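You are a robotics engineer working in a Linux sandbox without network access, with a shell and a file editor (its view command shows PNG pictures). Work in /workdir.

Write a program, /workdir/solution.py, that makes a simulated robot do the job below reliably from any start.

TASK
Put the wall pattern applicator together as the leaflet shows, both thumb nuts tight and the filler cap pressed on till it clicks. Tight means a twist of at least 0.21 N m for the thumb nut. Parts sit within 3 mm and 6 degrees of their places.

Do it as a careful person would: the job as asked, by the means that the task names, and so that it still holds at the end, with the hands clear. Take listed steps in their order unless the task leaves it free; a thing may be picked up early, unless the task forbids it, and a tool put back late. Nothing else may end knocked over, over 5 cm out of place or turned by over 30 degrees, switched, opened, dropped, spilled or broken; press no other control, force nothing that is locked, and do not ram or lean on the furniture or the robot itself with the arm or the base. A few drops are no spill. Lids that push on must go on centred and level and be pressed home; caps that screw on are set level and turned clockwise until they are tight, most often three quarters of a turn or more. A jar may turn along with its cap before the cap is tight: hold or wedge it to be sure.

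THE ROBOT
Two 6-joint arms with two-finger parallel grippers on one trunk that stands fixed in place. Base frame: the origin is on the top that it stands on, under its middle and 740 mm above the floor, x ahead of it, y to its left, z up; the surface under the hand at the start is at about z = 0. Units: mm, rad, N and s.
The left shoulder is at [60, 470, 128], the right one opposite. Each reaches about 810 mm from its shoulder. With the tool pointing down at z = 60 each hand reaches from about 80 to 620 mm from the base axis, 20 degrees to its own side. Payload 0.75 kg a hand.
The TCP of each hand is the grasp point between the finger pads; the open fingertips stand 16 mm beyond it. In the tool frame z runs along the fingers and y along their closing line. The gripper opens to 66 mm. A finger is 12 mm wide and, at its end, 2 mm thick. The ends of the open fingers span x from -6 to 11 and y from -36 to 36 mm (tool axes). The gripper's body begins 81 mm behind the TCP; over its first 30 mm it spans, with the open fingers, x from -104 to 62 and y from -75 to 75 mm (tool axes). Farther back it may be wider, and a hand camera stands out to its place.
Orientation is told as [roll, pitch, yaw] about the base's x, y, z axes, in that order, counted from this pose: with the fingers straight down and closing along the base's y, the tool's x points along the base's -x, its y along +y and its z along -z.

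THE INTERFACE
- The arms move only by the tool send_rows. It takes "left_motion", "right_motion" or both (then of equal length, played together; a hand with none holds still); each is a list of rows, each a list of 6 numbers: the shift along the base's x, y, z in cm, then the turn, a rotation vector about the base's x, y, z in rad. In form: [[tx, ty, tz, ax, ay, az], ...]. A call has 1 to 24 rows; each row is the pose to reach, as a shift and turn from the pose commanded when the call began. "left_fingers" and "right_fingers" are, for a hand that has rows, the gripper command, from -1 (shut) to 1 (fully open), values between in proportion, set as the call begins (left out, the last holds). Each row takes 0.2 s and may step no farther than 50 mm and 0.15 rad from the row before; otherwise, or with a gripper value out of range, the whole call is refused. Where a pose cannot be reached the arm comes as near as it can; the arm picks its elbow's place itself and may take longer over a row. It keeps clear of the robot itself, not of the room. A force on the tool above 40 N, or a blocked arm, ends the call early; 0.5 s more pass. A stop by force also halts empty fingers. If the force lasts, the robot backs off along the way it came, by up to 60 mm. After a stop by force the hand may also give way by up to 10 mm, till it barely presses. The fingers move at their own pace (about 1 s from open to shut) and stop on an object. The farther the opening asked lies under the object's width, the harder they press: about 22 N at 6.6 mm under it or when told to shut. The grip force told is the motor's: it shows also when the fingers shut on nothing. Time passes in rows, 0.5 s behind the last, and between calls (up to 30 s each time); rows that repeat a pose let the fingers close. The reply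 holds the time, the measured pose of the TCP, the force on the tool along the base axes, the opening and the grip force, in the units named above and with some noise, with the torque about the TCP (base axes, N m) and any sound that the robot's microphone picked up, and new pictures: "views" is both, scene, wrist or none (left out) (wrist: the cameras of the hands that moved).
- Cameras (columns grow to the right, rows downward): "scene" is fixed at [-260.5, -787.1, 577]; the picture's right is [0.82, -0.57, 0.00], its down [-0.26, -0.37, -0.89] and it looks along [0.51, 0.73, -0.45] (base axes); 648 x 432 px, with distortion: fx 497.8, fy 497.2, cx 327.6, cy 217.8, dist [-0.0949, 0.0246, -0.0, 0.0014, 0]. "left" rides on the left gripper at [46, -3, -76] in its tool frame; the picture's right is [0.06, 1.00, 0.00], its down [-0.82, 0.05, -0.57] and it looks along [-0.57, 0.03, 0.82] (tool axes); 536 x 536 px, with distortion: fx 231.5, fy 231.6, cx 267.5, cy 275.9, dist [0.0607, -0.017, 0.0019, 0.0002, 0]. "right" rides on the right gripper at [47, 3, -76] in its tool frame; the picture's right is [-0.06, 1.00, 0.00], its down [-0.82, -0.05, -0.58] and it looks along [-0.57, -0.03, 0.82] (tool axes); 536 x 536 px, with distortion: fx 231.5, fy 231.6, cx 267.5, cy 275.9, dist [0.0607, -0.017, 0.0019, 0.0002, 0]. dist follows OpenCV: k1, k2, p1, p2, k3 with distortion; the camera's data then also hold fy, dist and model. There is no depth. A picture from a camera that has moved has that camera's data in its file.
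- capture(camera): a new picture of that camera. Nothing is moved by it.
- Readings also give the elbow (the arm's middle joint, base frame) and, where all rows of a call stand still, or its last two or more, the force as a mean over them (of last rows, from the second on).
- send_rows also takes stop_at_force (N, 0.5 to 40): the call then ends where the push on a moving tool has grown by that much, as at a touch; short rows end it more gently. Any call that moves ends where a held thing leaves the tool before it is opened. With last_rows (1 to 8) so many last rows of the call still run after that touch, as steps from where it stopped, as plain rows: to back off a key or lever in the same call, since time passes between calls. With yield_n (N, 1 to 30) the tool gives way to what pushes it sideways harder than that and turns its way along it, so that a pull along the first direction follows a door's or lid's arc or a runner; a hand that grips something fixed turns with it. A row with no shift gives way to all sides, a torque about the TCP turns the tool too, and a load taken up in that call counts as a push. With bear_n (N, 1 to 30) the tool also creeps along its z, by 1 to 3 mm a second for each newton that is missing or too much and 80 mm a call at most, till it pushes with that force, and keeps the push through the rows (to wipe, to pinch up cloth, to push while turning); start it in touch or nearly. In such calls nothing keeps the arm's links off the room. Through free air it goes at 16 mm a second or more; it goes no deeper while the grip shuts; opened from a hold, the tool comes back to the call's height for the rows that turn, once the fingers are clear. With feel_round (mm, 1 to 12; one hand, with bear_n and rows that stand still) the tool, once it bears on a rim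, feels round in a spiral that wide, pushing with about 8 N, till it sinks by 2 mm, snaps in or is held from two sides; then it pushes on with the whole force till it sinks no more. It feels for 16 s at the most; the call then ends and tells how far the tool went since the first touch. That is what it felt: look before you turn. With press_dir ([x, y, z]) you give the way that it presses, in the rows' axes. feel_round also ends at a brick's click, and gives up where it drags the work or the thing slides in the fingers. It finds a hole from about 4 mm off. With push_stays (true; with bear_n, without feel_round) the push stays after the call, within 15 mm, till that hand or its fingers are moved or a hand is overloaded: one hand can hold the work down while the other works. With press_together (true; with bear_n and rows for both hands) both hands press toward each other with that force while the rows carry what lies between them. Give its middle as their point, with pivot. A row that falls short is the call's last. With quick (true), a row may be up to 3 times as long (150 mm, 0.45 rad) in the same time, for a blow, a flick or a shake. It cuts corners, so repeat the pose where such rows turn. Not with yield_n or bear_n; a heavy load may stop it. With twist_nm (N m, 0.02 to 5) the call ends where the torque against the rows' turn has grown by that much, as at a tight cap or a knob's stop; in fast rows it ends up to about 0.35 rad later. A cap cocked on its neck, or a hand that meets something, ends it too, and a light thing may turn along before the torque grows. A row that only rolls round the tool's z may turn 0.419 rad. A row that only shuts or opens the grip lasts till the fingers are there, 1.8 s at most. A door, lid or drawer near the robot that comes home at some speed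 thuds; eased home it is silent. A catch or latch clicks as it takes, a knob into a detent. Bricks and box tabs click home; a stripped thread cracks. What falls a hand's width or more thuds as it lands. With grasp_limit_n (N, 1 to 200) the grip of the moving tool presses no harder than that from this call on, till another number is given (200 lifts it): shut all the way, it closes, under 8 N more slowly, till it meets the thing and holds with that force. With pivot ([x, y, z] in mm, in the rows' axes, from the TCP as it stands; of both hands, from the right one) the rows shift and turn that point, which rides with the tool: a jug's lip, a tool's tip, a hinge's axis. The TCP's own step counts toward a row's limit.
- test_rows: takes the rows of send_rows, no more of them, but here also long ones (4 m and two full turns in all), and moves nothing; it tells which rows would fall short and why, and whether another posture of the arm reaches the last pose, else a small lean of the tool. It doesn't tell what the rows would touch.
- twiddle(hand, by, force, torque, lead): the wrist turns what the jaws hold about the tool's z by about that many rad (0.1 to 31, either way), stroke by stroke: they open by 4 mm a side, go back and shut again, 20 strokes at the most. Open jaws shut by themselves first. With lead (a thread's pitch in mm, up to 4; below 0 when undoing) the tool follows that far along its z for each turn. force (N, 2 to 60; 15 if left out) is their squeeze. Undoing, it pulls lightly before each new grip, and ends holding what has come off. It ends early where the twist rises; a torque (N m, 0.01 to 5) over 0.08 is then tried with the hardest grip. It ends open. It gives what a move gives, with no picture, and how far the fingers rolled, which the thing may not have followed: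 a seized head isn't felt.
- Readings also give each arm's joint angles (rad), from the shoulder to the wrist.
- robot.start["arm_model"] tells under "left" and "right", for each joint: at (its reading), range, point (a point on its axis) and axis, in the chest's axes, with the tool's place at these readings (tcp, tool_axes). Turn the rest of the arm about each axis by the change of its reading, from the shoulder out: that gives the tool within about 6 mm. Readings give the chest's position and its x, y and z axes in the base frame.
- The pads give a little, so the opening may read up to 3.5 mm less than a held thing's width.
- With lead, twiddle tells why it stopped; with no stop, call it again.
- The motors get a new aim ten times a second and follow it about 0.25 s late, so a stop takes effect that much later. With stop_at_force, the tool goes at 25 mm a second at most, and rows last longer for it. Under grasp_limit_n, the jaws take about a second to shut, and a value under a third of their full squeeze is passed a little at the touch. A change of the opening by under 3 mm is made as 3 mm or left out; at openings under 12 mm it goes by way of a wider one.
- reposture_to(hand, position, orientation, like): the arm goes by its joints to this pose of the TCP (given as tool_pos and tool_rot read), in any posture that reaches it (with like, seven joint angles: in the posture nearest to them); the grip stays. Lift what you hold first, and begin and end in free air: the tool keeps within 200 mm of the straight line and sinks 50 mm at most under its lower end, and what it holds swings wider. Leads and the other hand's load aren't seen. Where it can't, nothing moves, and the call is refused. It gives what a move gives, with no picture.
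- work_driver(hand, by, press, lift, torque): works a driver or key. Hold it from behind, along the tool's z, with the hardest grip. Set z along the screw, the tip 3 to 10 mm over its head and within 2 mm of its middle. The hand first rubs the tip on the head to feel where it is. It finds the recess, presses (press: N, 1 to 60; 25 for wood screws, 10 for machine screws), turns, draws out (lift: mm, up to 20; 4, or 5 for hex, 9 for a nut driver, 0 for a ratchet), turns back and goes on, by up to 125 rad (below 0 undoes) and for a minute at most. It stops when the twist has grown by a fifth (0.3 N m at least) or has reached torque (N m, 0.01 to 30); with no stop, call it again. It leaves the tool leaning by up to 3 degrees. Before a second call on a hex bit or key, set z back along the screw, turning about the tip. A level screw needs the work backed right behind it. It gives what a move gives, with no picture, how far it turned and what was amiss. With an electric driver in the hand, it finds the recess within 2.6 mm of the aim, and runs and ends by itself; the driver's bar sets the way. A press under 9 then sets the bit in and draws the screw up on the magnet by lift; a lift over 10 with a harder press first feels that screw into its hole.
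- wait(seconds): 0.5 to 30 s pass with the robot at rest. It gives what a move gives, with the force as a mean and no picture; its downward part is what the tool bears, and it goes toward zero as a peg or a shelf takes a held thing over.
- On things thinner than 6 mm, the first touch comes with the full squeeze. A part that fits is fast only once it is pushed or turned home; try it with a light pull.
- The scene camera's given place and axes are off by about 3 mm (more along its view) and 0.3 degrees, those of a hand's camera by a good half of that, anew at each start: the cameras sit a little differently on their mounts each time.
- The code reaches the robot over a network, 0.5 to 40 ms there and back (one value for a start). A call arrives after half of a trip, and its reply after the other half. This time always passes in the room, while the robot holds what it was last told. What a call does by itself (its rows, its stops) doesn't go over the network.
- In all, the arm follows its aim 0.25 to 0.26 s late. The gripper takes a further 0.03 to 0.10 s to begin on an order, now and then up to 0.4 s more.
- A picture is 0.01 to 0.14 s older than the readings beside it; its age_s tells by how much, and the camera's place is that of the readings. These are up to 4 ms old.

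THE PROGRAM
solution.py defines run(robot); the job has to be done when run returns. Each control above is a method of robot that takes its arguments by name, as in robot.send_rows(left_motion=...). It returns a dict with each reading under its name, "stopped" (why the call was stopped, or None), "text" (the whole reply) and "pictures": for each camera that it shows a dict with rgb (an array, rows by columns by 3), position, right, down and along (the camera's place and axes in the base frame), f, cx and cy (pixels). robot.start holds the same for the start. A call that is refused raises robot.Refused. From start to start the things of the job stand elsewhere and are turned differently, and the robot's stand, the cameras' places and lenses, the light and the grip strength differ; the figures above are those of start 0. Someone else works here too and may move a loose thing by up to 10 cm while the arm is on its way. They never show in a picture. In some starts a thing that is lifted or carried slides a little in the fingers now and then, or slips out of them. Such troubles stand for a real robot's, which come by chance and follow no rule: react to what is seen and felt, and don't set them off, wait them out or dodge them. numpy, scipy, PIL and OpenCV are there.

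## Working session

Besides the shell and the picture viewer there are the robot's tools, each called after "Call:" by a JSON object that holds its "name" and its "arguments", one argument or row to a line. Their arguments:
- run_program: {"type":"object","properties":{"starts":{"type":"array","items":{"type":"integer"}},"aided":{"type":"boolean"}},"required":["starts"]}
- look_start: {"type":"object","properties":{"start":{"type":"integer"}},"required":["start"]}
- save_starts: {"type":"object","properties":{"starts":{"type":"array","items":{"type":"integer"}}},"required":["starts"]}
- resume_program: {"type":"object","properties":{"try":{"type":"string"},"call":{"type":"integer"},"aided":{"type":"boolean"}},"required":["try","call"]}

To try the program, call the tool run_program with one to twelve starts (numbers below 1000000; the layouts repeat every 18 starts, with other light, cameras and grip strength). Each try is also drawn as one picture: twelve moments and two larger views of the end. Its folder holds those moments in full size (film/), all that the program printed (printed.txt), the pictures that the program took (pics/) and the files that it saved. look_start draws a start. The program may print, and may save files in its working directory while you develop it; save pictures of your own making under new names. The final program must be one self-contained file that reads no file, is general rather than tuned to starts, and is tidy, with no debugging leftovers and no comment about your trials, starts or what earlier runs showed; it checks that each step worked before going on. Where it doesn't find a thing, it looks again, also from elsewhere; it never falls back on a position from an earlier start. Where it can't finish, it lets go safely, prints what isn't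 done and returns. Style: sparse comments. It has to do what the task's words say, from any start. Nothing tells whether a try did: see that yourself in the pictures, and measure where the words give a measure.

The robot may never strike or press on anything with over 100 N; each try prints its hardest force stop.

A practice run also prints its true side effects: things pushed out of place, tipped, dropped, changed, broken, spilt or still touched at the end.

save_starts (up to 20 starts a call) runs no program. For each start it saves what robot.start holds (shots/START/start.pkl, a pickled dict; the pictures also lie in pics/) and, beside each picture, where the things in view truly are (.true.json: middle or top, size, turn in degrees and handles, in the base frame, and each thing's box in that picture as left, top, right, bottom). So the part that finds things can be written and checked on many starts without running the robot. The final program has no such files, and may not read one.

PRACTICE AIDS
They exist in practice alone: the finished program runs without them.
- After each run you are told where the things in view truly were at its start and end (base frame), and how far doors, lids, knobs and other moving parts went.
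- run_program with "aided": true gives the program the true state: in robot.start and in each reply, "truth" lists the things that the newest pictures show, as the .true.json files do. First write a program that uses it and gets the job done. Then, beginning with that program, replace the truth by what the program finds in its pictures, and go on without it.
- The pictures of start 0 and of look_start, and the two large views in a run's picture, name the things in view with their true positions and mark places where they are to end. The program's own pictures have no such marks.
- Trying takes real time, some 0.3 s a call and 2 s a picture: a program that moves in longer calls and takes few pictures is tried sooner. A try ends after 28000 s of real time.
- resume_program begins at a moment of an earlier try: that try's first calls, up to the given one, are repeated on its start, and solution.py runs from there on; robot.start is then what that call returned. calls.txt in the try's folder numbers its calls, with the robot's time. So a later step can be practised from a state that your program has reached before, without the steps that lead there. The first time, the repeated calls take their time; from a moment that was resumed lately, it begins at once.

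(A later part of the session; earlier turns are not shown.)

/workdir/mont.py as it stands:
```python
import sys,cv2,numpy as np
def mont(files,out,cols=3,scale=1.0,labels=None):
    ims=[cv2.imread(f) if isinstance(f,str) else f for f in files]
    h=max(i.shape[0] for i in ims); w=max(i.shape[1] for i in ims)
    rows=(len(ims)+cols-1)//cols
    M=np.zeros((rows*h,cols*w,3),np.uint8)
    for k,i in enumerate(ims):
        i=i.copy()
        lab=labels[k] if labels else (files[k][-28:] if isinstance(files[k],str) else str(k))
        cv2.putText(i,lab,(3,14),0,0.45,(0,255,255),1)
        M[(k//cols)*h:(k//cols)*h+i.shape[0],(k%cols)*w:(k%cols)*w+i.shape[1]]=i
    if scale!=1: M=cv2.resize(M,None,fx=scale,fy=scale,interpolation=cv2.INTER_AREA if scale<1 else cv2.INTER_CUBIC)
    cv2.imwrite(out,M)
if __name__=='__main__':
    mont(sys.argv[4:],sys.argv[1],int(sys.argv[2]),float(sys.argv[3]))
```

```bash
cd /workdir && cat p/7_job2.py p/8_run.py
```

```text
    # ---- handling

    def sight(self, arm, part, tool):
        """Measures the part from two places on the way down to it."""
        sides = ((50, 30), (50, -30), (50, 0)) if part.kind.long else ((0, 60), (0, -60), (50, 0), (-50, 0))
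        aside = [shift(z=65) @ tool @ shift(x, y, -back) for back in (15, 60) for x, y in (*sides, (0, 0))]
        above = [shift(z=z) @ tool @ shift(z=-back) for z, back in ((35, 0), (30, 15), (50, 0), (50, 30))]
        self.goal, views = (arm, tool), []

        def masked(M):
            points = apply(inv(M) @ part.pose, part.shape.cloud)
            return hidden(finger_solids(66), arm.mount[:3, 3], points, 2).mean() > 0.3

        for poses, least in (aside, 15), (above, 6):
            poses = [M for M in poses if arm.reaches(M) and room(M, 66, self.things()) > least]
            for M in sorted(poses, key=masked)[:3]:
                with suppress(Trouble):
                    self.travel(arm, M, opening=66)
                    views.append(arm.look())
                    break
        if not views:
            self.doubt(part)
            raise Trouble("there is no room for the hand")
        alike = [other for other in self.known(part) if other.kind is part.kind and not other.seated]
        blinds = self.blinds(part, *alike)
        found = measure(part, views, blinds)
        fits = [fit(part.shape, found.pose, [view], [0.7] * 3 + [0.01] * 3, (3, 2, 1.5), blinds) for view in views]
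        scores = [found.score for found in fits]
        trace_log("pick", part, views[-1], found, log(inv(part.pose) @ found.pose))
        trace_log("last", np.array(scores), fits[-1].pose[:3, 3] - found.pose[:3, 3], found.pose[:3, 3], truth_near(apply(found.pose, part.shape.middle)))
        pale = part.kind.patch.tint == "pale"
        plain = pale or found.pose[2, 2] > 0.99 and found.pose[2, 3] < 15
        if (min(scores) < 0.4 or np.mean(scores) < 0.5 + 0.05 * pale or found.count < 30
                or not plain and tinted(part.kind, found.pose, views, blinds) < 0.35
                or any(other.seated and Part(part.kind, found.pose).meets(other) for other in self.known(part))):
            self.doubt(part)
            raise Trouble("it is not where it was")
        twins = [turn(a * DEG * Z) for a in range(360)] if part.kind.twins is ROUND else part.kind.twins
        part.pose = min((fits[-1].pose @ twin for twin in twins), key=lambda M: apart(M, part.pose)[1])
        for other in filter(part.meets, alike):  # one thing was taken for two
            other.known, other.last = False, part.last

    def doubt(self, part):
        part.known = False
        self.letdowns.append((part.kind, part.pose))

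    def descend(self, arm, tool, above, opening, firmly):
        """Brings the open fingers down to the pose from so far above; returns how far the pads stay short of it."""
        way = way_out(tool)

        def lag():
            return (apply(arm.tool(), PADS) - apply(tool, PADS)) @ way

        arm.line(shift(*(above + 5) * way) @ tool, 10)
        if arm.width > opening + 3:
            arm.grip(opening)
        miss = arm.align(shift(*above * way) @ tool, PADS, 0.8)
        arm.slide(-(above + miss @ way - 2) * way)
        for _ in range(7):
            if lag() > (-4 if firmly else 1.2) and not arm.meets(way):
                arm.slide(-(2.5 if firmly else min(lag(), 2.5)) * way)
        trace_log("down", lag(), arm.force @ way, arm.width)
        return lag()

    def pick(self, arm, part, hold, offered=False, anyhow=False):
        tool, things, table = part.pose @ hold.pose, self.things(part), table_under(part, part.pose)
        self.goal, way = (arm, tool), way_out(tool)
        openings = [44] if offered else [min(66, hold.width + more) for more in (16, 12, 8)]
        opening = max(openings, key=lambda width: min(4, room(tool, width, things, table)) + width / 20)
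        above = min(24, (apply(part.pose, part.shape.cloud) @ way).max() - apply(tool, TIPS) @ way) + 3
        arm.grip(opening)
        self.travel(arm, shift(*max(28, above + 14) * way) @ tool)
        slop = 20 * max(0, 1.2 - arm.q[2]) * arm.reaches(shift(*50 * way) @ tool)  # a stretched arm rests less exactly
        start = 22 if offered else above + slop if slop or opening < hold.width + 16 else 12
        # the thin blade is caught only with the tips on the table
        edgewise = anyhow or hold.width > 40 and part.kind is WIPER
        if self.descend(arm, tool, start, opening, edgewise) > 4 and not edgewise:
            # a finger may have landed on something beside the part
            if offered or self.descend(arm, tool, above + slop, hold.width + 6, False) > 4:
                raise Trouble("the fingers do not get down to it")
        if edgewise or arm.meets(way):
            arm.relax()
        arm.grip(0)
        trace_log("gripped", arm.width, 0.0, log(inv(tool) @ arm.tool()), arm.force)
        if anyhow and arm.width > 1.5:
            hold = hold._replace(width=6)
        elif not hold.width - 4 < arm.width < hold.width + 2:
            arm.grip(opening)
            self.doubt(part)
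            raise Trouble("the grip missed")
        slip = log(shift(*-PADS) @ inv(arm.tool()) @ tool @ shift(*PADS)) * [1, 0, not edgewise, 0, 1, 0]
        arm.load, arm.hold, arm.origin = part, hold, part.pose
        arm.held = shift(*PADS) @ exp(slip) @ shift(*-PADS) @ inv(hold.pose)

    def see_load(self, arm, view):
        """Measures how the part sits in the fingers, where it may have slid; returns how well it is recognised."""
        part, across, up = arm.load, view.tool[:3, 1], way_out(view.tool)
        pads = shift(*apply(view.tool, (2, 0, 11)))
        pads[:3, :3] = np.c_[np.cross(across, up), across, up]
        options = dict(blinds=moved(FRAME.solids, self.frame), axes=pads)
        guess = view.tool @ arm.held
        found = fit(part.shape, guess, [view], [0.4, 0.2, 0.4, 0.006, 0.015, 0.006], (3, 2, 1.5), **options)
        stages = [(1, [-2.5, 0, 2.5], 0.07, 0.02) if part.kind is NUT else (0.8, [-2.5, 0, 2.5], 0.07, 0.105)]
        if part.kind.long:
            stages = [(0.9, [0], 0.04, 0.095), (0.65, range(-55, 56, 5), 0.08, 0.2)]
        for enough, aside, swing, margin in stages:
            if found.score < enough:
                slides = [pads @ shift(x, 0, z) @ turn(k * swing * Y) @ inv(pads) @ guess
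                          for x in aside for z in (2, 0, -2.5, -5) for k in (-1, 0, 1)]
                doubt = [0.3 * len(aside), 0.2, 1.5, 0.006, 0.04, 0.006]
                other = best_fit(part.shape, slides, [view], doubt, **options)
                trace_log("slide?", part, view, other, log(inv(pads) @ other.pose @ inv(guess) @ pads))
                if other.score > found.score + margin and other.count > 0.8 * found.count:
                    found = other
        trace_log("load", part, view, found, log(inv(pads) @ found.pose @ inv(guess) @ pads))
        arm.held, part.pose = inv(view.tool) @ found.pose, found.pose
        return found.score

    def see_frame(self, view):
        found = fit(FRAME, self.frame, [view], [1.5, 1.5, 1.5, 0.004, 0.004, 0.004], blinds=self.blinds(FRAME),
                    axes=placed(np.eye(4), view.tool[:3, 3]))
        trace_log("frame", None, view, found, log(inv(view.tool) @ found.pose @ inv(self.frame) @ view.tool))
        return found.pose

    def release(self, arm, gap):
        arm.load, opening = None, max(arm.width, arm.hold.width) + gap
        for _ in range(2):
            with suppress(Trouble):
                arm.grip(opening)
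                return arm.withdraw(30)

    def let_down(self, arm, ground):
        """Lowers the load until something bears it, at that level or below, and lets go."""
        part = arm.load
        for _ in range(160):
            before = part.pose[2, 3]
            arm.slide(-2.5 * Z)
            bottom = apply(part.pose, part.shape.cloud)[:, 2].min()
            if bottom < -7 or before - part.pose[2, 3] < 1.2 and (bottom < ground or arm.force[2] > 14):
                trace_log("put", bottom, arm.force)
                arm.relax()
                return self.release(arm, 12)
        raise Trouble("nothing bears it")

    def put_down(self, arm, pose):
        part = arm.load
        self.goal = arm, pose @ inv(arm.held)
        self.travel(arm, shift(z=20) @ pose @ inv(arm.held))
        self.see_load(arm, arm.look())
        arm.line(shift(z=8) @ pose @ inv(arm.held), 10)
        self.let_down(arm, apply(pose, part.shape.cloud)[:, 2].min() + 4)
        part.pose = placed(pose, (*part.pose[:2, 3], pose[2, 3]))

    def hand_over(self, giver, pose, taker, hold):
        part = giver.load
        self.goal = giver, pose @ inv(giver.held)
        self.travel(giver, pose @ inv(giver.held))
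        self.see_load(giver, giver.look())
        tool = part.pose @ hold.pose
        self.goal = taker, tool
        self.travel(taker, tool @ shift(30, 0, -90), opening=66)
        views = [taker.look()]
        taker.line(tool @ shift(z=-35))
        views.append(taker.look())
        guesses = [part.pose @ shift(x, y, z) for x, y, z in itertools.product((-4, 0, 4), (-4, 0, 4), (-2, 2))]
        found = best_fit(part.shape, guesses, views, [4, 4, 2, 0.03, 0.1, 0.03], axes=part.pose @ shift(z=30),
                         blinds=moved(finger_solids(giver.width), giver.tool()))
        trace_log("offered", part, views[-1], found, log(inv(part.pose) @ found.pose))
        trace_log("true", part.middle, truth_near(part.middle))
        if found.score > 0.5:
            part.pose = found.pose
        self.pick(taker, part, hold, offered=True)
        giver.load = taker.origin = None
        giver.grip(66)
        giver.withdraw(60, -giver.tool()[:3, 2])
        taker.withdraw(30)

    def fetch(self, part, seat):
        """Takes the part in a grip that suits its seat; returns the arm and the seat as turned for that grip."""
        puts = self.moves(part.kind.grips, [self.frame @ seat @ twin for twin in part.kind.twins])
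        sighted, relays, daring = [], 0, self.daring
        for _ in range(16):
            if not part.known:
                self.seek(part)
            for self.daring in range(daring, 5, 2):
                move, put = self.plan(part, puts, relays)
                if move:
                    break
            if move is None and sighted:
                self.doubt(part)
                raise Trouble("there is no way to hold it")
            arm, tool = (move.arm, part.pose @ move.hold.pose) if move else self.overlook(part)
            trace_log("plan", part.kind.name, move is put, arm.side, tool[2, :3], *([move.cost, move.end[:3, 3], move.end[2, :3]] if move else []))
            gaps = [apart(M, tool) if other is arm else (np.inf, 0) for other, M in sighted]
            if not gaps or gaps[-1][0] > 25 or gaps[-1][1] > 0.6:
                before = part.pose
                self.sight(arm, part, tool)
                sighted.append((arm, tool))
                # what is measured depends a little on the posture, so a move that comes up again is kept
                again = len(gaps) > 2 or any(distance < 50 and angle < 0.2 for distance, angle in gaps[:-1])
                if not (move and again and apart(before, part.pose)[1] < 0.25):
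                    continue
            self.pick(arm, part, move.hold, anyhow=put is None and part.kind is WIPER)
            arm.withdraw(25)
            if put is None:
                self.put_down(arm, move.end)
                sighted, relays = [], relays + 1
                continue
            if put is not move:
                self.hand_over(arm, move.end, put.arm, put.hold)
            return put.arm, inv(self.frame) @ put.end
        raise Trouble("there is no way to bring it")

    # ---- putting parts in

    def line_up(self, arm, seat):
        """Brings the load above its seat and returns that seat as seen from there."""
        height = arm.load.kind.entry
        self.goal = arm, self.frame @ seat @ inv(arm.held)
        self.travel(arm, shift(z=height + 14) @ self.frame @ seat @ inv(arm.held))
        view = arm.look()
        if self.see_load(arm, view) < 0.5 - 0.1 * self.daring or apart(inv(arm.held), arm.hold.pose)[0] > 15:
            raise Trouble("it does not sit right in the fingers")
        frame = self.see_frame(view)
        if arm.load.kind is WIPER:
            self.witness(arm, frame)
        arm.line(shift(z=height + 7) @ frame @ seat @ inv(arm.held), 10)
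        return frame @ seat

    def witness(self, arm, frame):
        """Has the other hand measure the load against the frame from the side, where its ends show."""
        other, part = self.arms[arm is self.arms[0]], arm.load
        s, hand = SIDE[other.side], [(OTHER_HAND, arm.tool())]
        for distance, tilt, lean, spin in SIDE_VIEWS:
            q = viewpoint(other, part.middle - 50 * s * Y, distance, tilt, -s * lean, -s * spin)
            if q is None or room(other.tool(q), 66, self.things() + hand) < 30:
                continue
            self.travel(other, other.tool(q), opening=66)
            view, blinds = other.look(), moved(finger_solids(arm.width), arm.tool())
            seen = fit(FRAME, search(FRAME, [frame], [view], 10, 1)[0], [view], [4, 4, 3, 0.006, 0.006, 0.006],
                       blinds=blinds + self.blinds(FRAME))
            guess = seen.pose @ inv(frame) @ part.pose
            guesses = [guess @ shift(0, y, z) for y in range(-18, 19, 3) for z in (-2, 2)]
            found = best_fit(part.shape, guesses, [view], [0.3, 3, 2, 0.03, 0.005, 0.003],
                             blinds=blinds + self.blinds(part), axes=guess @ shift(z=39))
            trace_log("side", None, view, seen, log(inv(frame) @ seen.pose))
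            trace_log("witness", part, view, found, log(inv(guess) @ found.pose))
            if min(seen.score, found.score) > 0.45:
                arm.held = arm.held @ inv(guess) @ found.pose
                break
        self.park(other)

    def insert(self, arm, seat):
        """Gets the load started in its seat and returns where that seat is."""
        part, entry = arm.load, arm.load.kind.entry

        def entered():
            trace_log("entered", log(inv(goal) @ part.pose) * [1, 1, 1, 57, 57, 57], arm.force)
            off = (inv(goal) @ part.pose)[:3, 3]
            return arm.clicked or off[2] < entry - (2 if part.kind is NUT else 2.8) and norm(off[:2]) < 7

        arm.clicked = False
        step = 3.5 if part.kind in ROLLERS else 1.3
        for k, offset in enumerate([(0, 0), (0, 0), (0, step), (0, -step), (1.3, 0), (-1.3, 0)]):
            if k % 4 == 0 or part.kind is NUT:
                goal = self.line_up(arm, seat)
            miss = arm.align(goal @ shift(*offset, entry + 2.5) @ inv(arm.held), arm.held[:3, 3],
                             angle=min(0.02, 0.5 / part.shape.radius))
            trace_log("aligned", miss, log(inv(goal) @ part.pose)[3:] / DEG)
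            arm.slide(-(7.5 + miss[2]) * Z)
            if entered():
                return goal
            arm.lower(3)
            if entered():
                return goal
            if part.kind in (WIPER, BAR) or part.kind in (BLOCK, CAP) and k in (1, 5):
                arm.send([arm.command] * 2, bear_n=6, feel_round=4, press_dir=[0, 0, -1])
                trace_log("felt", log(inv(goal) @ part.pose) * [1, 1, 1, 57, 57, 57], arm.force, say(arm))
                if entered():
                    return goal
            arm.line(shift(z=entry + 7) @ goal @ inv(arm.held), 10)
        raise Trouble("it does not go in")

    def rub(self, arm, goal, sway):
        """Moves the load to and fro along its length, so that an end that rests on the frame drops in."""
        start = shift(z=-2) @ goal @ inv(arm.held)
        path = [arm.solve(shift(*k * sway / 3 * goal[:3, 1]) @ start, 0.07)
                for k in (0, 1, 2, 3, 3, 1, -1, -2, -3, -3, -1, 0, 0)]
        arm.follow([arm.q if q is None else q for q in path])
        trace_log("rubbed", log(inv(goal) @ arm.load.pose) * [1, 1, 1, 57, 57, 57], arm.force)

    def sink(self, arm, goal):
        part = arm.load

        def height():
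            return part.pose[2, 3] - goal[2, 3] - part.kind.loose

        arm.lower(height())
        trace_log("sunk", log(inv(goal) @ part.pose) * [1, 1, 1, 57, 57, 57], arm.force)
        if part.kind in (*ROLLERS, WIPER):
            self.rub(arm, goal, 5 if part.kind is WIPER else 3)
        for _ in range(2):
            if height() > 1.5:
                arm.lower(3)
                trace_log("more", log(inv(goal) @ part.pose) * [1, 1, 1, 57, 57, 57], arm.force)
        if height() > 2.5 and part.kind in ROLLERS:
            self.rub(arm, goal, 7)
        arm.relax()

    def screw_down(self, arm, seat, goal):
        """Runs the nut down its stud stroke by stroke until it meets the bar, then tightens it."""
        nut, turned, stops = arm.load, 0, 0
        arm.lower(5)
        arm.load, nut.pose = None, goal
        while turned < 56 and stops < 3:
            start, met = arm.q[5], False
            try:
                arm.roll(2.7 - SIDE[arm.side] * start, 0.4 if turned < 27 else 0.23, twist_nm=0.12)
            except Trouble:
                met = True
            turned, stops = turned + max(1, abs(arm.q[5] - start)), stops + met
            nut.fast = turned > 6
            trace_log("stroke", turned, apply(inv(goal) @ arm.tool(), TIPS), arm.width, met, arm.stopped)
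            if met or turned < 6:
                arm.relax()
            for torque in (0.3, 0.3, 0.28, 0.25) if met else ():
                self.regrip(arm, nut, seat, goal, -1.0, 0)
                tight = arm.tighten(torque)
                trace_log("tight", torque, say(arm), apply(inv(goal) @ arm.tool(), TIPS), truth_near(nut.middle))
                if tight:
                    return
            self.regrip(arm, nut, seat, goal, -2.7, 2)
        nut.fast = stops > 0
        raise Trouble("the nut does not get tight" if nut.fast else "the nut does not take the thread")

    def regrip(self, arm, nut, seat, goal, wrist, within):
        """Lets go of the nut, winds the wrist back to that angle and grips it again, upright and centred."""
        width, centre = arm.hold.width, goal[:3, 3] + 24 * Z
        for _ in range(3):
            with suppress(Trouble):
                if arm.width < width + 8:
                    arm.grip(width + 12)
                astray = norm(arm.tool()[:3, 3] - centre) > 5
                if astray:
                    arm.withdraw(25)
                arm.roll(wrist - SIDE[arm.side] * arm.q[5], 0.4, opening=width + 12)
                upright = placed(turn(np.cross(arm.tool()[:3, 2], -Z)) @ arm.tool(), centre)
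                for z in (20, 4) if astray else ():
                    arm.line(shift(z=z) @ upright, 10)
                if astray or norm((apply(arm.tool(), TIPS) - centre)[:2]) > within:
                    arm.align(upright, PADS, 0.7)
                arm.grip(0)
                if arm.width > width - 4:
                    return
            self.release(arm, 12)
            self.locate(arm, nut, seat)
        raise Trouble("the fingers do not get hold of the nut")

    def press_home(self, arm, cap, seat):
        """Presses on the middle of the cap with the shut fingertips until it clicks."""
        for _ in range(4):
            if arm.clicked:
                break
            self.locate(arm, cap, seat)
            top = apply(cap.pose, (0, 0, 16))
            tool = min((placed(outward(heading(arm, top), tilt * DEG), top) @ shift(*-FINGER[1])
                        for tilt in (15, 25, 35, 45)), key=lambda M: strain(arm, M) or np.inf)
            self.travel(arm, shift(z=20) @ tool, opening=0)
            with suppress(Trouble):
                arm.align(shift(z=5) @ tool, FINGER[1])
                arm.slide(-7 * Z)
                while not arm.clicked and arm.force[2] < 37 and apply(arm.tool(), FINGER[1])[2] > top[2] - 9:
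                    arm.play([arm.aim() + arm.spring(FINGER[1], -4 * Z)] * 3)
                    trace_log("press", apply(arm.tool(), FINGER[1]) - top, arm.force, say(arm))
            with suppress(Trouble):
                arm.relax()
                arm.withdraw(35)
                arm.grip(66)
        cap.fast = arm.clicked
        if not cap.fast:
            raise Trouble("the cap does not click")

    def locate(self, arm, part, seat, within=12.0):
        """Looks, if need be from several sides, at a part in its seat; tells whether it is down within so many mm."""
        start, views, cloud = arm.tool(), [], part.shape.cloud
        blinds, play = self.blinds(part), 2 if part.kind is WIPER else 0.6
        berths = [shift(z=z) for z in (0, 3, 6, 9)] + misfits(part.kind)
        tip = 0.07 * Y * (part.kind is WIPER) + 0.05 * X * (part.kind in ROLLERS)
        for aside in 0, 45, -45:
            if aside:
                with suppress(Trouble):
                    self.travel(arm, shift(z=30) @ start @ shift(30 * part.kind.long, aside), opening=66)
            views.append(arm.look())
            if not aside:
                goal = self.see_frame(views[0]) @ seat
            if not aside and part.kind is WIPER:  # seen on edge, it hardly shows whether it is level
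                continue
            guesses = [goal @ M @ shift(z=8) @ turn(k * tip) @ shift(z=-8) for M in berths
                       for k in ((0, -1, 1) if tip.any() else (0,))]
            found = best_fit(part.shape, guesses, views, [0.6, play, 4, 0.03, 0.03, 0.02], blinds=blinds)
            rise = (apply(found.pose, cloud) - apply(goal, cloud))[:, 2]
            down = rise.max() < within and np.ptp(rise) < 8
            trace_log("seen", part, views[-1], found, log(inv(goal) @ found.pose))
            if found.score > 0.5 and down and rise.max() > -4:
                break
        trace_log("truth", truth_near(apply(goal, part.shape.middle)))
        part.pose = found.pose
        if found.score < 0.45:
            part.known = part.fast = False
            raise Trouble("it is not at its place")
        return down

    def seat(self, part, seat):
        arm, seat = self.fetch(part, seat)
        goal = self.insert(arm, seat)
        if part.kind is NUT:
            self.screw_down(arm, seat, goal)
        else:
            with suppress(Trouble):
                self.sink(arm, goal)
        self.release(arm, 6)
        if part.kind is CAP:
            self.press_home(arm, part, seat)
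        if not self.locate(arm, part, seat, 6 if part.kind.long else 3.5):
            raise Trouble("it is not all the way down")
        part.pose, part.seated = self.frame @ seat, True

    def mount(self, kind, seat):
        """Puts a part of that kind into the seat, trying again after a mishap."""
        point, self.snags = apply(self.frame @ seat, (0, 0, 0)), []
        for attempt in range(16):
            loose = [part for part in self.parts if part.kind is kind and not part.seated]
            part = min(loose, key=lambda part: (part.known, norm(part.middle - point) if part.known else 0))
            self.daring = min(4, max(0, attempt - 1))
            try:
                return self.seat(part, seat)
            except Trouble as trouble:
                trace_log("TROUBLE", kind.name, trouble)
                if attempt == 15 or part.fast:
                    raise
                print(f"Trying the {kind.name} again: {trouble}")
                self.snags.append(self.goal)
                self.empty_hands()

    def empty_hands(self):
        """Backs the hands out and sets down what they hold."""
        for arm in sorted(self.arms, key=lambda arm: arm.load is not None):
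            with suppress(Trouble):
                if not arm.parked:
                    arm.relax()
                    if not arm.load:
                        arm.grip(min(66, arm.width + 8))
                    if self.gap(arm, arm.tool(), self.things(arm.load)) < 15:
                        arm.withdraw(35)
            if arm.load:
                self.set_aside(arm)

    def set_aside(self, arm):
        """Sets the load down on free table, else where it came from, else right below."""
        part = arm.load
        rest = max(part.kind.rests, key=lambda M: -(M @ inv(arm.held))[2, 2] + 0.3 * M[2, 2])
        free, back = [M @ rest for M in self.places(part, rest)], [] if arm.origin is None else [arm.origin]
        for poses in (back, free) if part.kind in ROLLERS else (free, back):
            for move in self.some(part, (move for move in self.moves([arm.hold], poses) if move.arm is arm), 2):
                with suppress(Trouble):
                    if arm.load:
                        self.put_down(arm, move.end)
        if arm.load:
            part.known = False
            with suppress(Trouble):
                self.let_down(arm, 4)
        if arm.load:
            raise Trouble("there is nowhere to set it down")


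def run(robot):
    job, done = Job(robot), 0
    try:
        job.prepare()
        for kind, seat in STEPS:
            job.mount(kind, seat)
            done += 1
    except Trouble as trouble:
        print(f"Stopped: {trouble}. Not done:", ", ".join(kind.name for kind, _ in STEPS[done:]))
    if job.frame is not None:
        with suppress(Trouble):
            job.empty_hands()
        for arm in job.arms:
            with suppress(Trouble):
                job.park(arm)
```

```bash
cd /workdir && cat p/5_plan.py; cat px.py; cat x9.py
```

```text
# ---------------------------------------------------------------- parts and ways to hold them

Hold = namedtuple("Hold", "pose width cost")
Patch = namedtuple("Patch", "tint length width level")
HALVES = [np.eye(4), turn(math.pi * Z)]
ROUND = [turn(a * DEG * Z) for a in range(0, 360, 30)]
UPRIGHT = (-54, -47, *range(-40, 41, 10), 47, 54)
AROUND, DIAMETERS = [side + tilt for side in (-90, 0, 90, 180) for tilt in UPRIGHT], range(0, 180, 15)


def holds(centre, width, spins, reach, tilts=UPRIGHT, leans=(0,), ahead=2.0, cost=0.0):
    """Tool poses in a part's axes; the fingertips pass the centre by reach."""
    return [Hold(shift(*centre) @ turn(lean * DEG * Y) @ turn((spin + flip) * DEG * Z) @ DOWN @ turn(tilt * DEG * Y)
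                 @ shift(-ahead, 0, reach - 16.6), width, cost)
            for lean in leans for spin in spins for flip in (0, 180) for tilt in tilts]


class Kind:
    """A sort of thing: how it looks from above, how it can lie, how it is held to go in and otherwise."""

    def __init__(self, name, shape, patch, turns=((0, 0, 0),), propped=(), lifts=(0,), twins=HALVES, grips=(),
                 others=(), askew=0, entry=0, loose=1):
        self.name, self.shape, self.patch, self.lifts, self.twins = name, shape, patch, lifts, twins
        self.grips, self.holds = list(grips), [*grips, *others]
        self.entry, self.loose = entry, loose  # it enters its seat so far and is let go so far above it
        self.long = patch.length > patch.width
        self.cues = [(patch, shape.middle)]  # what gives it away when it lies askew, and where on it that is
        extent = np.ptp(shape.cloud, axis=0)
        self.lengthwise = turn((extent[1] > 2 * extent[0]) * math.pi / 2 * Z)
        self.rests, self.propped = [self.settled(angles) for angles in turns], [self.settled(a) for a in propped]
        tips = [(0, 0, 0)] + [s * askew * DEG * axis for axis in (X, Y) for s in (-1, 1) if askew]
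        self.landings = [(rest, self.grounded(turn(tip) @ rest))  # set down askew, it falls into its rest
                         for rest, angles in zip(self.rests, turns) if sum(angles) % 90 == 0 for tip in tips]

    def settled(self, angles):
        return self.grounded(turn(np.multiply(angles, DEG)) @ self.lengthwise)

    def grounded(self, M):
        """The pose with that orientation that touches the table at the origin."""
        return shift(*-apply(M, self.shape.middle)[:2], -apply(M, self.shape.cloud)[:, 2].min()) @ M

    @cached_property
    def stances(self):
        """The poses to try at a patch of its tint."""
        poses, yaws = [], (-2, 0, 2, 178, 180, 182) if self.long else range(0, 360, 10)
        for rest, yaw in itertools.product(self.rests + self.propped, yaws):
            M = turn(yaw * DEG * Z) @ rest
            if all(apart(M @ twin, other)[1] > 0.01 for twin in self.twins for other in poses):
                poses.append(M)
        return poses


def roller(name, tint, radius, end):
    return Kind(name, roller_shape(radius, end), Patch(tint, 149, 48, 35), propped=[(0, 7, 0), (0, 14, 0)],
                lifts=(15, 0), entry=14, loose=2, grips=holds((0, 0, 0), 50, [90], 3, leans=(-27, -20, 0, 20, 27)))


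BLOCK = Kind("bearing block", block_shape(), Patch("pale", 20, 20, 14),
             [(0, 0, 0), (90, 0, 0), (0, 90, 0), (180, 0, 0)], askew=20, entry=12, loose=3,
             grips=holds((0, 0, 13), 14, [0], 3),
             others=holds((0, 0, 10), 14, [0], 3, AROUND, cost=1) + holds((0, 0, 12), 20, [90], 2, AROUND, cost=1.5))
SPONGE, PATTERN, SCOOP = ROLLERS = [roller("sponge roller", "yellow", 25.15, 73.8),
                                    roller("pattern roller", "red", 25.15, 74.4),
                                    roller("scoop roller", "blue", 25.6, 73.6)]
WIPER = Kind("wiper", wiper_shape(), Patch("pale", 212, 33, 5), [(0, 0, 0), (82, 0, 0), (180, 0, 0)], entry=15.5,
             grips=[hold for y in (0, -25, 25) for hold in holds((0, y, 39), 12, [90], 5, cost=abs(y) / 40)],
             others=[hold for y in (-35, 0, 35) for s in (-1, 1) for a, reach in ((0, 2.7), (20, 1.1), (35, 0))
                     for hold in holds((-1.5 * s, y, 22.5), 45.5, [90], reach, {a, -a}, [86 * s], 3.5, 1 + a / 20)])
WIPER.cues.append((Patch("dark", 138, 14, 5), 39 * Z))  # its spine; the blade mirrors whatever is near
BAR = Kind("keeper bar", bar_shape(), Patch("pale", 136, 20, 10), [(0, 0, 0), (90, 0, 0)], [(25, 0, 0)], (0, 8),
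           askew=52, entry=20, grips=holds((0, 0, 7), 20, [0], 5) + holds((0, 0, 7), 20, [0], 2, cost=1.5),
           others=[hold._replace(pose=shift(z=5) @ turn(s * 90 * DEG * X) @ hold.pose)
                   for s in (-1, 1) for hold in holds((0, 0, 5), 10, [0], 3, cost=1)]
           + [hold for x in (-44, 44) for hold in holds((x, 0, 7), 20, [0], 5, (-30, 0, 30), cost=2)])
NUT = Kind("thumb nut", nut_shape(), Patch("yellow", 28, 28, 14), [(0, 0, 0), (40, 0, 0), (90, 0, 0), (180, 0, 0)],
           askew=20, twins=ROUND, entry=10, grips=holds((0, 0, 10), 28, DIAMETERS, 6, [0], ahead=0),
           others=holds((0, 0, 10), 28, DIAMETERS, 5) + holds((0, 0, 9), 28, DIAMETERS, 2, AROUND, cost=1.5))
CAP = Kind("filler cap", cap_shape(), Patch("orange", 28, 28, 14), [(0, 0, 0), (90, 0, 0), (180, 0, 0)],
           askew=20, twins=ROUND, entry=8, loose=2, grips=holds((0, 0, 10), 28, DIAMETERS, 5),
           others=holds((0, 0, 8), 28, DIAMETERS, 2, AROUND, cost=1.5))
STAND, FULL_STAND = (Kind("wiper stand", stand_shape(full), Patch("wood", 236, 28, 14)) for full in (False, True))


class Part:
    def __init__(self, kind, pose=None):
        self.kind, self.shape, self.pose = kind, kind.shape, pose
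        self.last = None  # where it was found at first, or last held
        self.known, self.seated, self.fast = pose is not None, False, False

    @property
    def middle(self):
        return apply(self.pose, self.shape.middle)

    @property
    def foot(self):
        """Its place at the level of its lowest point, with x along it and z up."""
        x, y, _ = (self.pose @ inv(self.kind.lengthwise))[:3, 0]
        return shift(*self.middle[:2], apply(self.pose, self.shape.cloud)[:, 2].min()) @ turn(math.atan2(y, x) * Z)

    def crosswise(self):
        """Holds straight across the wiper, however it is rolled: down to its lowest edge, or on its spine alone."""
        foot, found = inv(self.pose) @ self.foot, []
        cloud = apply(inv(foot), self.shape.cloud)
        for x, spine in itertools.product((0, -30, 30, -58, 58), (False, True)):
            section = cloud[(abs(cloud[:, 0] - x) < 8) & (self.shape.cloud[:, 2] > 34 * spine - 1.5)]
            low, high = section.min(0), section.max(0)
            found += holds((x, (low + high)[1] / 2, low[2] + 5 * spine), (high - low)[1], [0], 0, (-25, 0, 25),
                           ahead=3.5, cost=abs(x) / 40 + 2 * spine)
        return [hold._replace(pose=foot @ hold.pose) for hold in found]

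    def meets(self, other):
        points = apply(inv(other.pose) @ self.pose, np.r_[self.shape.cloud, [self.shape.middle]])
        return norm(self.middle - other.middle) < 14 or clearance(other.shape.solids, points) < -4.5

    def could_rest(self, work, sunk=8):
        """Whether the table or the work bears it, or it is wedged there, sunk into nothing by over so many mm."""
        def gaps(things, points):
            return np.array([clearance(shape.solids, apply(inv(M), points)) for shape, M in things])

        cloud = apply(self.pose, self.shape.cloud)
        along = apply(inv(self.foot), cloud)[:, 0]
        undersides = [cloud] if self.kind.long else [self.foot[None, :3, 3]]
        if self.kind in (WIPER, BAR):
            undersides = [cloud[along < 15], cloud[along > -15]]
        borne = all(points[:, 2].min() < max(self.kind.lifts) + 9 or gaps(work, points - 9 * Z).min() < 1.5
                    for points in undersides)
        near = gaps(ROBOT[:1] + work, cloud)
        return (borne or (abs(near) < 2.5).sum() > 1) and -30 < self.middle[0] < 750 and near.min() > -sunk


def surroundings():
    """The leaflet that leans beyond the frame's handle, and the jig, in the frame's axes."""
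    shape = Shape(1)
    for k in range(9):
        shape.box((215 + 22 * k, 22, 0), (237 + 22 * k, 458, 30 * k + 35), grain=20)
    shape.box((-101, -135, 0), (153, 135, 6), grain=8)
    for x, s in itertools.product((-101, 112), (-1, 1)):
        shape.box((x, s * 94, 0), (x + 41, s * 135, 22), grain=4)
    return shape


def trunk(margin):
    """The robot's trunk, a mast that leans backwards."""
    shape = Shape(1)
    shape.barrel((0, 0, 0), 52 + margin, 40 + margin)
    for z in range(0, 440, 40):
        shape.barrel((min(0, 0.37 * (95 - z)), 0, z), 29 + margin, 40)
    return shape


def body():
    """The robot's trunk and the feet of its arms."""
    shape = trunk(0)
    for side, (radius, height) in itertools.product(SIDE, ((105, 25), (78, 87), (63, 170))):
        shape.barrel((*shoulder(side)[:2], 0), radius, height)
    return shape


def guard():
    """The space round its trunk and its arms' feet that the robot keeps its hands out of."""
    shape = trunk(6)
    for side, (z, radius, height) in itertools.product(SIDE, ((0, 109, 25), (30, 119, 57))):
        shape.barrel((*shoulder(side)[:2], z), radius, height)
    return shape


def hand():
    shape = Shape(1)
    for box in *PALM, ((-16, -45, -25), (17, 45, 17)), ((-27, -55, -75), (25, 55, -25)):
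        shape.box(*box, grain=12)
    return shape


SURROUNDINGS, GUARD, OTHER_HAND = surroundings(), guard(), hand()
ROBOT = [(body(), np.eye(4)), (GUARD, np.eye(4))]
FINGER_POINTS = np.array([FINGER[a] + t * (FINGER[b] - FINGER[a]) for t in np.linspace(0, 1, 9)
                          for a, b in ((0, 1), (2, 3), (2, 4), (3, 5), (0, 6), (1, 7))])


def room(tool, opening, things, table=0.0):
    """The hand's least distance from the things and from a table at that level."""
    fingers = FINGER_POINTS + opening / 2 * Y
    points = apply(tool, np.r_[fingers, fingers * [1, -1, 1], PALM_CORNERS])
    least = points[:, 2].min() - table
    solids, wrist = finger_solids(opening) + PALM_SOLIDS, apply(tool, -100 * Z)
    for shape, M in things:
        if norm(apply(M, shape.middle) - wrist) < shape.radius + 175:
            cloud = apply(inv(tool) @ M, shape.cloud)
            cloud = cloud[(np.abs(cloud[:, :2]) < 125).all(1) & (cloud[:, 2] < 36)]
            if len(cloud):
                least = min(least, clearance(solids, cloud), clearance(shape.solids, apply(inv(M), points)))
    return least


def passable(tool, opening, things, table, least):
    return all(room(shift(*up * way_out(tool)) @ tool, opening, things, table) > least for up in (0, 12, 30))


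def table_under(part, pose):
    """The lowest level that the fingers may come to at this part; they may brush the table beside a long one."""
    return min(0, apply(pose, part.shape.cloud)[:, 2].min()) - 3 * part.kind.long


def workable(tool):
    return tool[2, 2] < -0.55 and abs(tool[2, 1]) < 0.65


def strain(arm, tool):
    """How awkward it is for the arm to work at this pose; None where it cannot."""
    low = arm.solve(tool, -0.04)
    if low is None or not sound(arm.side, low) or arm.solve(shift(z=30) @ tool, -0.02) is None:
        return None
    margin = np.minimum(low - LOW, HIGH - low)
    gap = room(forward(arm.side, low), 36, ROBOT[1:], -np.inf) if norm(tool[:2, 3]) < 135 else np.inf
    return ((0.12 / (margin + 0.05)).clip(0.25).sum() - 1.5 + (low[5] / 2.5) ** 2 + 6 * max(0, 1.2 - low[2]) ** 2
            + 3.5 * (1 + tool[2, 2]) + 0.25 * max(0, 12 - gap))
"""Views from the pictures of a try without a log: job,P=opened('040',2001); P.view(job,n,width)"""
from rp import *
import json,sys
class Pics:
    Refused=KeyError
    def __init__(s,run,start):
        s.dir=f'runs/{run}_start{start}/pics';s.start=pickle.load(open(f'shots/{start}/start.pkl','rb'));s.r=dict(s.start)
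        s.all=sorted((int(f.split('/')[-1].split('_')[0]),f.split('_')[-1][:-4]) for f in glob.glob(s.dir+'/*.png') if '/000_' not in f);s.k=0
        s.nominal={a.side:a.mount for a in (Arm(s,side) for side in SIDE)};s.calls=[('start',{},s.r)]
    def pic(s,n,image=True):
        side=dict(s.all)[n];p=json.load(open(f'{s.dir}/{n:03d}_{side}.json'))
        if image: p['rgb']=cv2.imread(f'{s.dir}/{n:03d}_{side}.png')[:,:,::-1].copy()
        return side,p
    def reading(s,n,width=66):
        side,p=s.pic(n,False);M=camera_pose(p)@inv(s.nominal[side]);r=s.r=dict(s.r);q=inverse(side,M)
        r[side+'_tool_pos']=M[:3,3];r[side+'_tool_rot']=Rotation.from_matrix((M@DOWN)[:3,:3]).as_euler('xyz');r[side+'_joint angles']=np.insert(q,2,0);r[side+'_gripper_width']=width;r['text']=''
        return r
    def capture(s,camera):
        side,p=s.pic(s.all[s.k][0]);assert side==camera;s.k+=1;return dict(pictures={side:p})
    def view(s,job,n,width):
        side,p=s.pic(n);a=job.arms[side=='right'];a.read(s.reading(n,width));return View(a,p)
def opened(run,start):
    P=Pics(run,start);f=f'v/px_{run}_{start}.pkl'
    if not os.path.exists(f):
        job=Job(P);keep=Arm.swing,Arm.reposture
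        Arm.swing=lambda a,q,**k:a.read(P.reading(P.all[P.k][0]));Arm.reposture=lambda a,q:None
        job.prepare();Arm.swing,Arm.reposture=keep;pickle.dump(snapshot(job),open(f,'wb'))
    return restore(P,pickle.load(open(f,'rb'))),P
ALL=[('036',n) for n in (1002,1003,1005,1006,1007,1008,1009,1011,1014)]+[('040',n) for n in range(2000,2010)]
def crop(v,c,r,sz,pts=(),gam=.6):
    sc=sz/(2*r);A=np.array([[sc,0,sz/2-c[0]*sc],[0,sc,sz/2-c[1]*sc]])
    im=cv2.warpAffine((255*(v.rgb[:,:,::-1]/255)**gam).astype('u1'),A,(sz,sz),flags=cv2.INTER_CUBIC)
    for p,col in zip(pts,[(0,0,255),(255,0,255),(255,255,0)]*5):
        for q in p*sc+A[:,2]: cv2.circle(im,tuple(np.round(q*16).astype(int)),18,col,-1,cv2.LINE_AA,4)
    return im
if __name__=='__main__':
    run,start=ALL[int(sys.argv[1])];job,P=opened(run,start);print(start,job.frame[:2,3],[p.known for p in job.parts].count(True))
from ev import *
import sys
for e,t,job,part,V,c in all_events(sys.argv[1]):
    k=part.kind;t0=time.time();T=np.array(t['centre'])
    job.spot(part,Overview(V[:3] if len(V)<18 else V[:-18] or V,c[:2],(240,240)),.68);g=''
    if not part.known and len(V)>=18: job.spot(part,Overview(V),.55);g='G'
    def ok(M): m=apply(M,k.shape.middle);return norm((m-T)[:2])<(25 if k.long else 15) and abs(m[2]-T[2])<12
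    good=[m for m,M in job.found if ok(M)];bad=[(round(m,2),apply(M,k.shape.middle).astype(int)) for m,M in job.found if not ok(M) and not any(map(Part(k,M).meets,job.known(part)))]
    print('ok  ' if part.known and ok(part.pose) else 'BAD ' if part.known else 'NONE',e['run'][:3],e['run'][-4:],e['n'],g,k.name[:7],T.astype(int),t['tilt'],'%.2f'%max(good,default=0),'%.2f'%bad[0][0] if bad else '',bad[0][1] if bad else '','%.0fs'%(time.time()-t0),flush=True)
```

```bash
cd /workdir; python3 mont.py v/a.png 3 0.8 runs/046_start5012/pics/1068_right.png runs/046_start5018/pics/646_left.png runs/046_start5018/pics/717_right.png runs/046_start5019/pics/671_left.png runs/046_start5019/pics/755_right.png runs/046_start5019/pics/795_right.png; sed -n 533,625p solution.py; ls shots | wc -l; ls shots | tr '\n' ' '
```

```text
class View:
    """A picture from a wrist camera."""

    def __init__(self, arm, picture):
        self.arm, self.q, self.width = arm, arm.q.copy(), arm.width
        self.rgb = picture["rgb"]
        self.size = self.rgb.shape[0]
        self.lens = np.array([[picture["f"], 0, picture["cx"]], [0, picture["fy"], picture["cy"]], [0, 0, 1]])
        self.dist = np.array(picture["dist"], float)
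        self.update()

    def update(self):
        self.tool = self.arm.tool(self.q)
        self.pose = self.tool @ self.arm.mount
        self.eye, self.back = self.pose[:3, 3], inv(self.pose)

    def pixels(self, points):
        points = apply(self.back, points)
        k1, k2, p1, p2 = self.dist[:4]
        x, y = (np.clip(points[..., i] / np.maximum(points[..., 2], 1e-3), -1.6, 1.6) for i in (0, 1))
        r = x * x + y * y
        k = 1 + r * (k1 + k2 * r)
        u = x * k + 2 * p1 * x * y + p2 * (r + 2 * x * x)
        v = y * k + p1 * (r + 2 * y * y) + 2 * p2 * x * y
        return np.stack([u, v], -1) * self.lens.diagonal()[:2] + self.lens[:2, 2]

    def ground(self, pixels, z):
        """Where the pixels' rays meet the level z."""
        flat = cv2.undistortPoints(np.array(pixels, float).reshape(-1, 1, 2), self.lens, self.dist)[:, 0]
        rays = np.c_[flat, np.ones(len(flat))] @ self.pose[:3, :3].T
        return self.eye + rays * ((z - self.eye[2]) / np.minimum(rays[:, 2], -1e-3))[:, None]

    @property
    @lru_cache(8)
    def image(self):
        return cv2.GaussianBlur(self.rgb.astype(np.float32), (0, 0), 0.6)

    @cached_property
    def free(self):
        """Pixels that the fingers leave free."""
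        mask = np.ones((self.size, self.size), np.uint8)
        t = np.linspace(0, 1, 7)[:, None, None, None]
        for corners in finger_corners(self.width):
            chords = (t * corners[:, None] + (1 - t) * corners).reshape(-1, 3)
            cv2.fillConvexPoly(mask, cv2.convexHull(self.pixels(apply(self.tool, chords)).astype(np.int32)), 0)
        mask[[0, -1]] = mask[:, [0, -1]] = mask[int(0.8 * self.size):] = 0
        return cv2.erode(mask, np.ones((7, 7))) > 0

    def sample(self, layer, pixels):
        at = (pixels + 0.5).astype(int).clip(0, self.size - 1)
        return layer[at[..., 1], at[..., 0]]

    def shows(self, points):
        return self.sample(self.free, self.pixels(points))

    @property
    @lru_cache(12)
    def contrast(self):
        """How well an edge of each of eight directions fits at each pixel."""
        image = cv2.GaussianBlur(self.image, (0, 0), 0.8)
        gx, gy = cv2.Sobel(image, -1, 1, 0) / 8, cv2.Sobel(image, -1, 0, 1) / 8
        xx, xy, yy = (gx * gx).sum(2), (gx * gy).sum(2), (gy * gy).sum(2)
        slopes = [np.sqrt(np.abs(xx * c * c + 2 * xy * c * s + yy * s * s))
                  for c, s in ((math.cos(a), math.sin(a)) for a in np.arange(8) * math.pi / 8)]
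        total = np.sqrt(xx + yy) + 8
        return np.array([100 * (slopes[k] - slopes[k - 4]) / total * self.free for k in range(8)], np.int8)

    @cached_property
    def tints(self):
        """For each pixel, a bit for each of TINTS that it has; a dark one has none."""
        top, bottom = self.image.max(2), self.image.min(2)
        bare = (top - bottom < 0.25 * top) & (top > 60) & self.free
        table = np.median(self.image[bare if bare.sum() > 2000 else self.free], 0) + 1
        for spread in (161, 161), (61, 61):
            ratio = self.image / table
            top, bottom = ratio.max(2), ratio.min(2)
            bare = ((top - bottom < 0.12 * top) & (top > 0.7) & (top < 1.17) & self.free).astype(np.float32)[..., None]
            table = (cv2.blur(self.image * bare, spread) + 0.01 * table) / (cv2.blur(bare, spread)[..., None] + 0.01)
        hue, saturation, value = cv2.split(cv2.cvtColor((self.image / table).astype(np.float32), cv2.COLOR_RGB2HSV))
        grey = (saturation < 0.22) & (value > 0.55)
        pale = grey & (value + 2.5 * saturation * (abs(hue - 50) < 25) > 1.17)
        pale |= grey & (table.max(2) > 215) & (abs(value - 1) > 0.06)  # on a glaring table, shade gives things away
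        hues = [(saturation > least) & (value > 0.3) & ((hue - low) % 360 < span) for low, span, least in HUES.values()]
        return np.packbits(np.dstack([grey & ~pale, pale, *hues]), axis=-1)

    def tints_at(self, pixels):
        bits = self.sample(self.tints, pixels)
        return np.concatenate([np.unpackbits(bits, axis=-1), bits == 0], -1)


# ---------------------------------------------------------------- fitting shapes to pictures

def trace(view, shape, M, blinds=None):
38
0 1 10 1002 1003 1004 1005 1006 1007 1008 1009 1011 1014 11 12 13 14 15 16 17 2 2000 2001 2002 2003 2004 2005 2006 2007 2008 2009 3 4 5 6 7 8 9 
```

View /workdir/v/a.png

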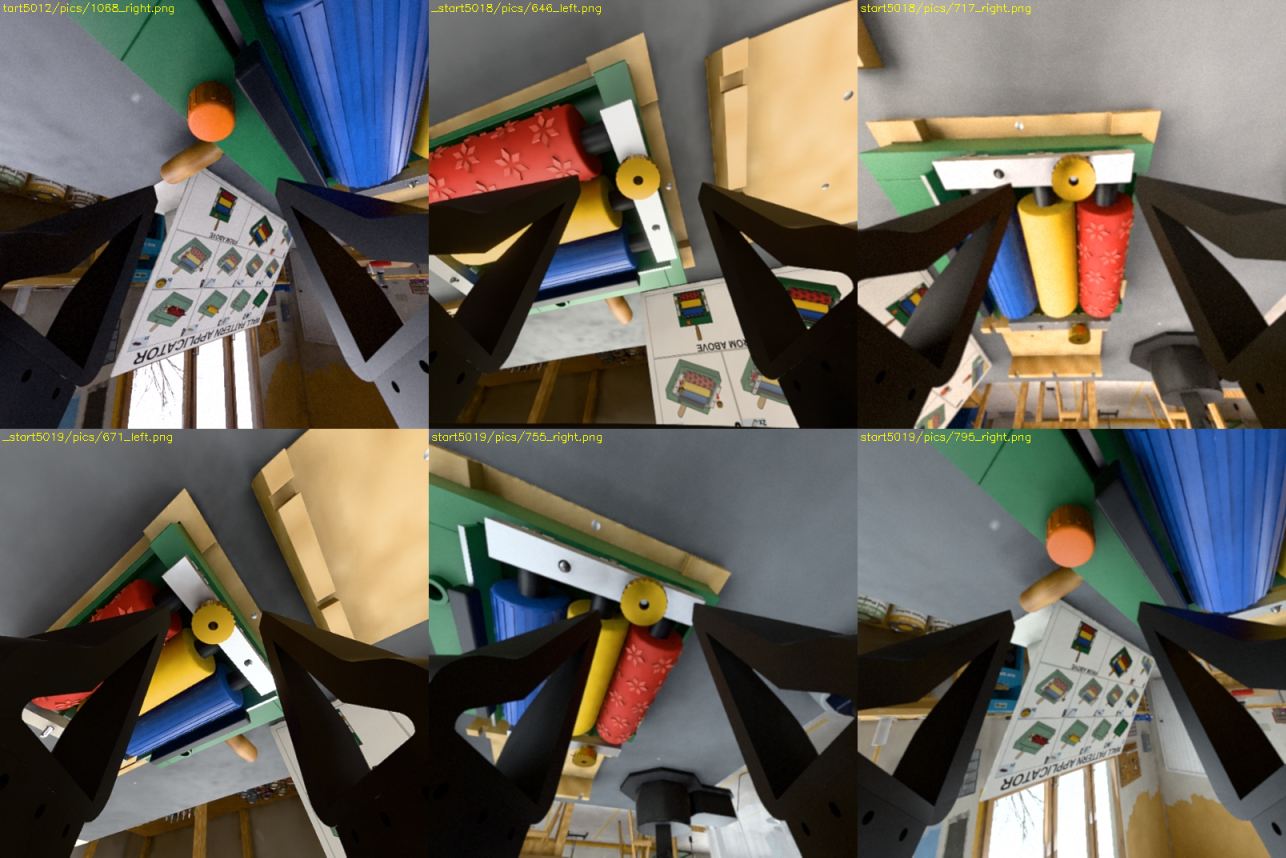

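Call:
{"name": "save_starts", "arguments": {
  "starts": [5000,5001,5002,5003,5004,5005,5006,5007,5008,5009,5010,5011,5012,5013,5014,5015,5016,5017,5018,5019]
}}

```text
shots/5000: start.pkl, pics/000_scene.true.json, pics/000_right.true.json, pics/000_left.true.json
shots/5001: start.pkl, pics/000_scene.true.json, pics/000_right.true.json, pics/000_left.true.json
shots/5002: start.pkl, pics/000_scene.true.json, pics/000_right.true.json, pics/000_left.true.json
shots/5003: start.pkl, pics/000_scene.true.json, pics/000_right.true.json, pics/000_left.true.json
shots/5004: start.pkl, pics/000_scene.true.json, pics/000_right.true.json, pics/000_left.true.json
shots/5005: start.pkl, pics/000_scene.true.json, pics/000_right.true.json, pics/000_left.true.json
shots/5006: start.pkl, pics/000_scene.true.json, pics/000_right.true.json, pics/000_left.true.json
shots/5007: start.pkl, pics/000_scene.true.json, pics/000_right.true.json, pics/000_left.true.json
shots/5008: start.pkl, pics/000_scene.true.json, pics/000_right.true.json, pics/000_left.true.json
shots/5009: start.pkl, pics/000_scene.true.json, pics/000_right.true.json, pics/000_left.true.json
shots/5010: start.pkl, pics/000_scene.true.json, pics/000_right.true.json, pics/000_left.true.json
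shots/5011: start.pkl, pics/000_scene.true.json, pics/000_right.true.json, pics/000_left.true.json
shots/5012: start.pkl, pics/000_scene.true.json, pics/000_right.true.json, pics/000_left.true.json
shots/5013: start.pkl, pics/000_scene.true.json, pics/000_right.true.json, pics/000_left.true.json
shots/5014: start.pkl, pics/000_scene.true.json, pics/000_right.true.json, pics/000_left.true.json
shots/5015: start.pkl, pics/000_scene.true.json, pics/000_right.true.json, pics/000_left.true.json
shots/5016: start.pkl, pics/000_scene.true.json, pics/000_right.true.json, pics/000_left.true.json
shots/5017: start.pkl, pics/000_scene.true.json, pics/000_right.true.json, pics/000_left.true.json
shots/5018: start.pkl, pics/000_scene.true.json, pics/000_right.true.json, pics/000_left.true.json
shots/5019: start.pkl, pics/000_scene.true.json, pics/000_right.true.json, pics/000_left.true.json
```

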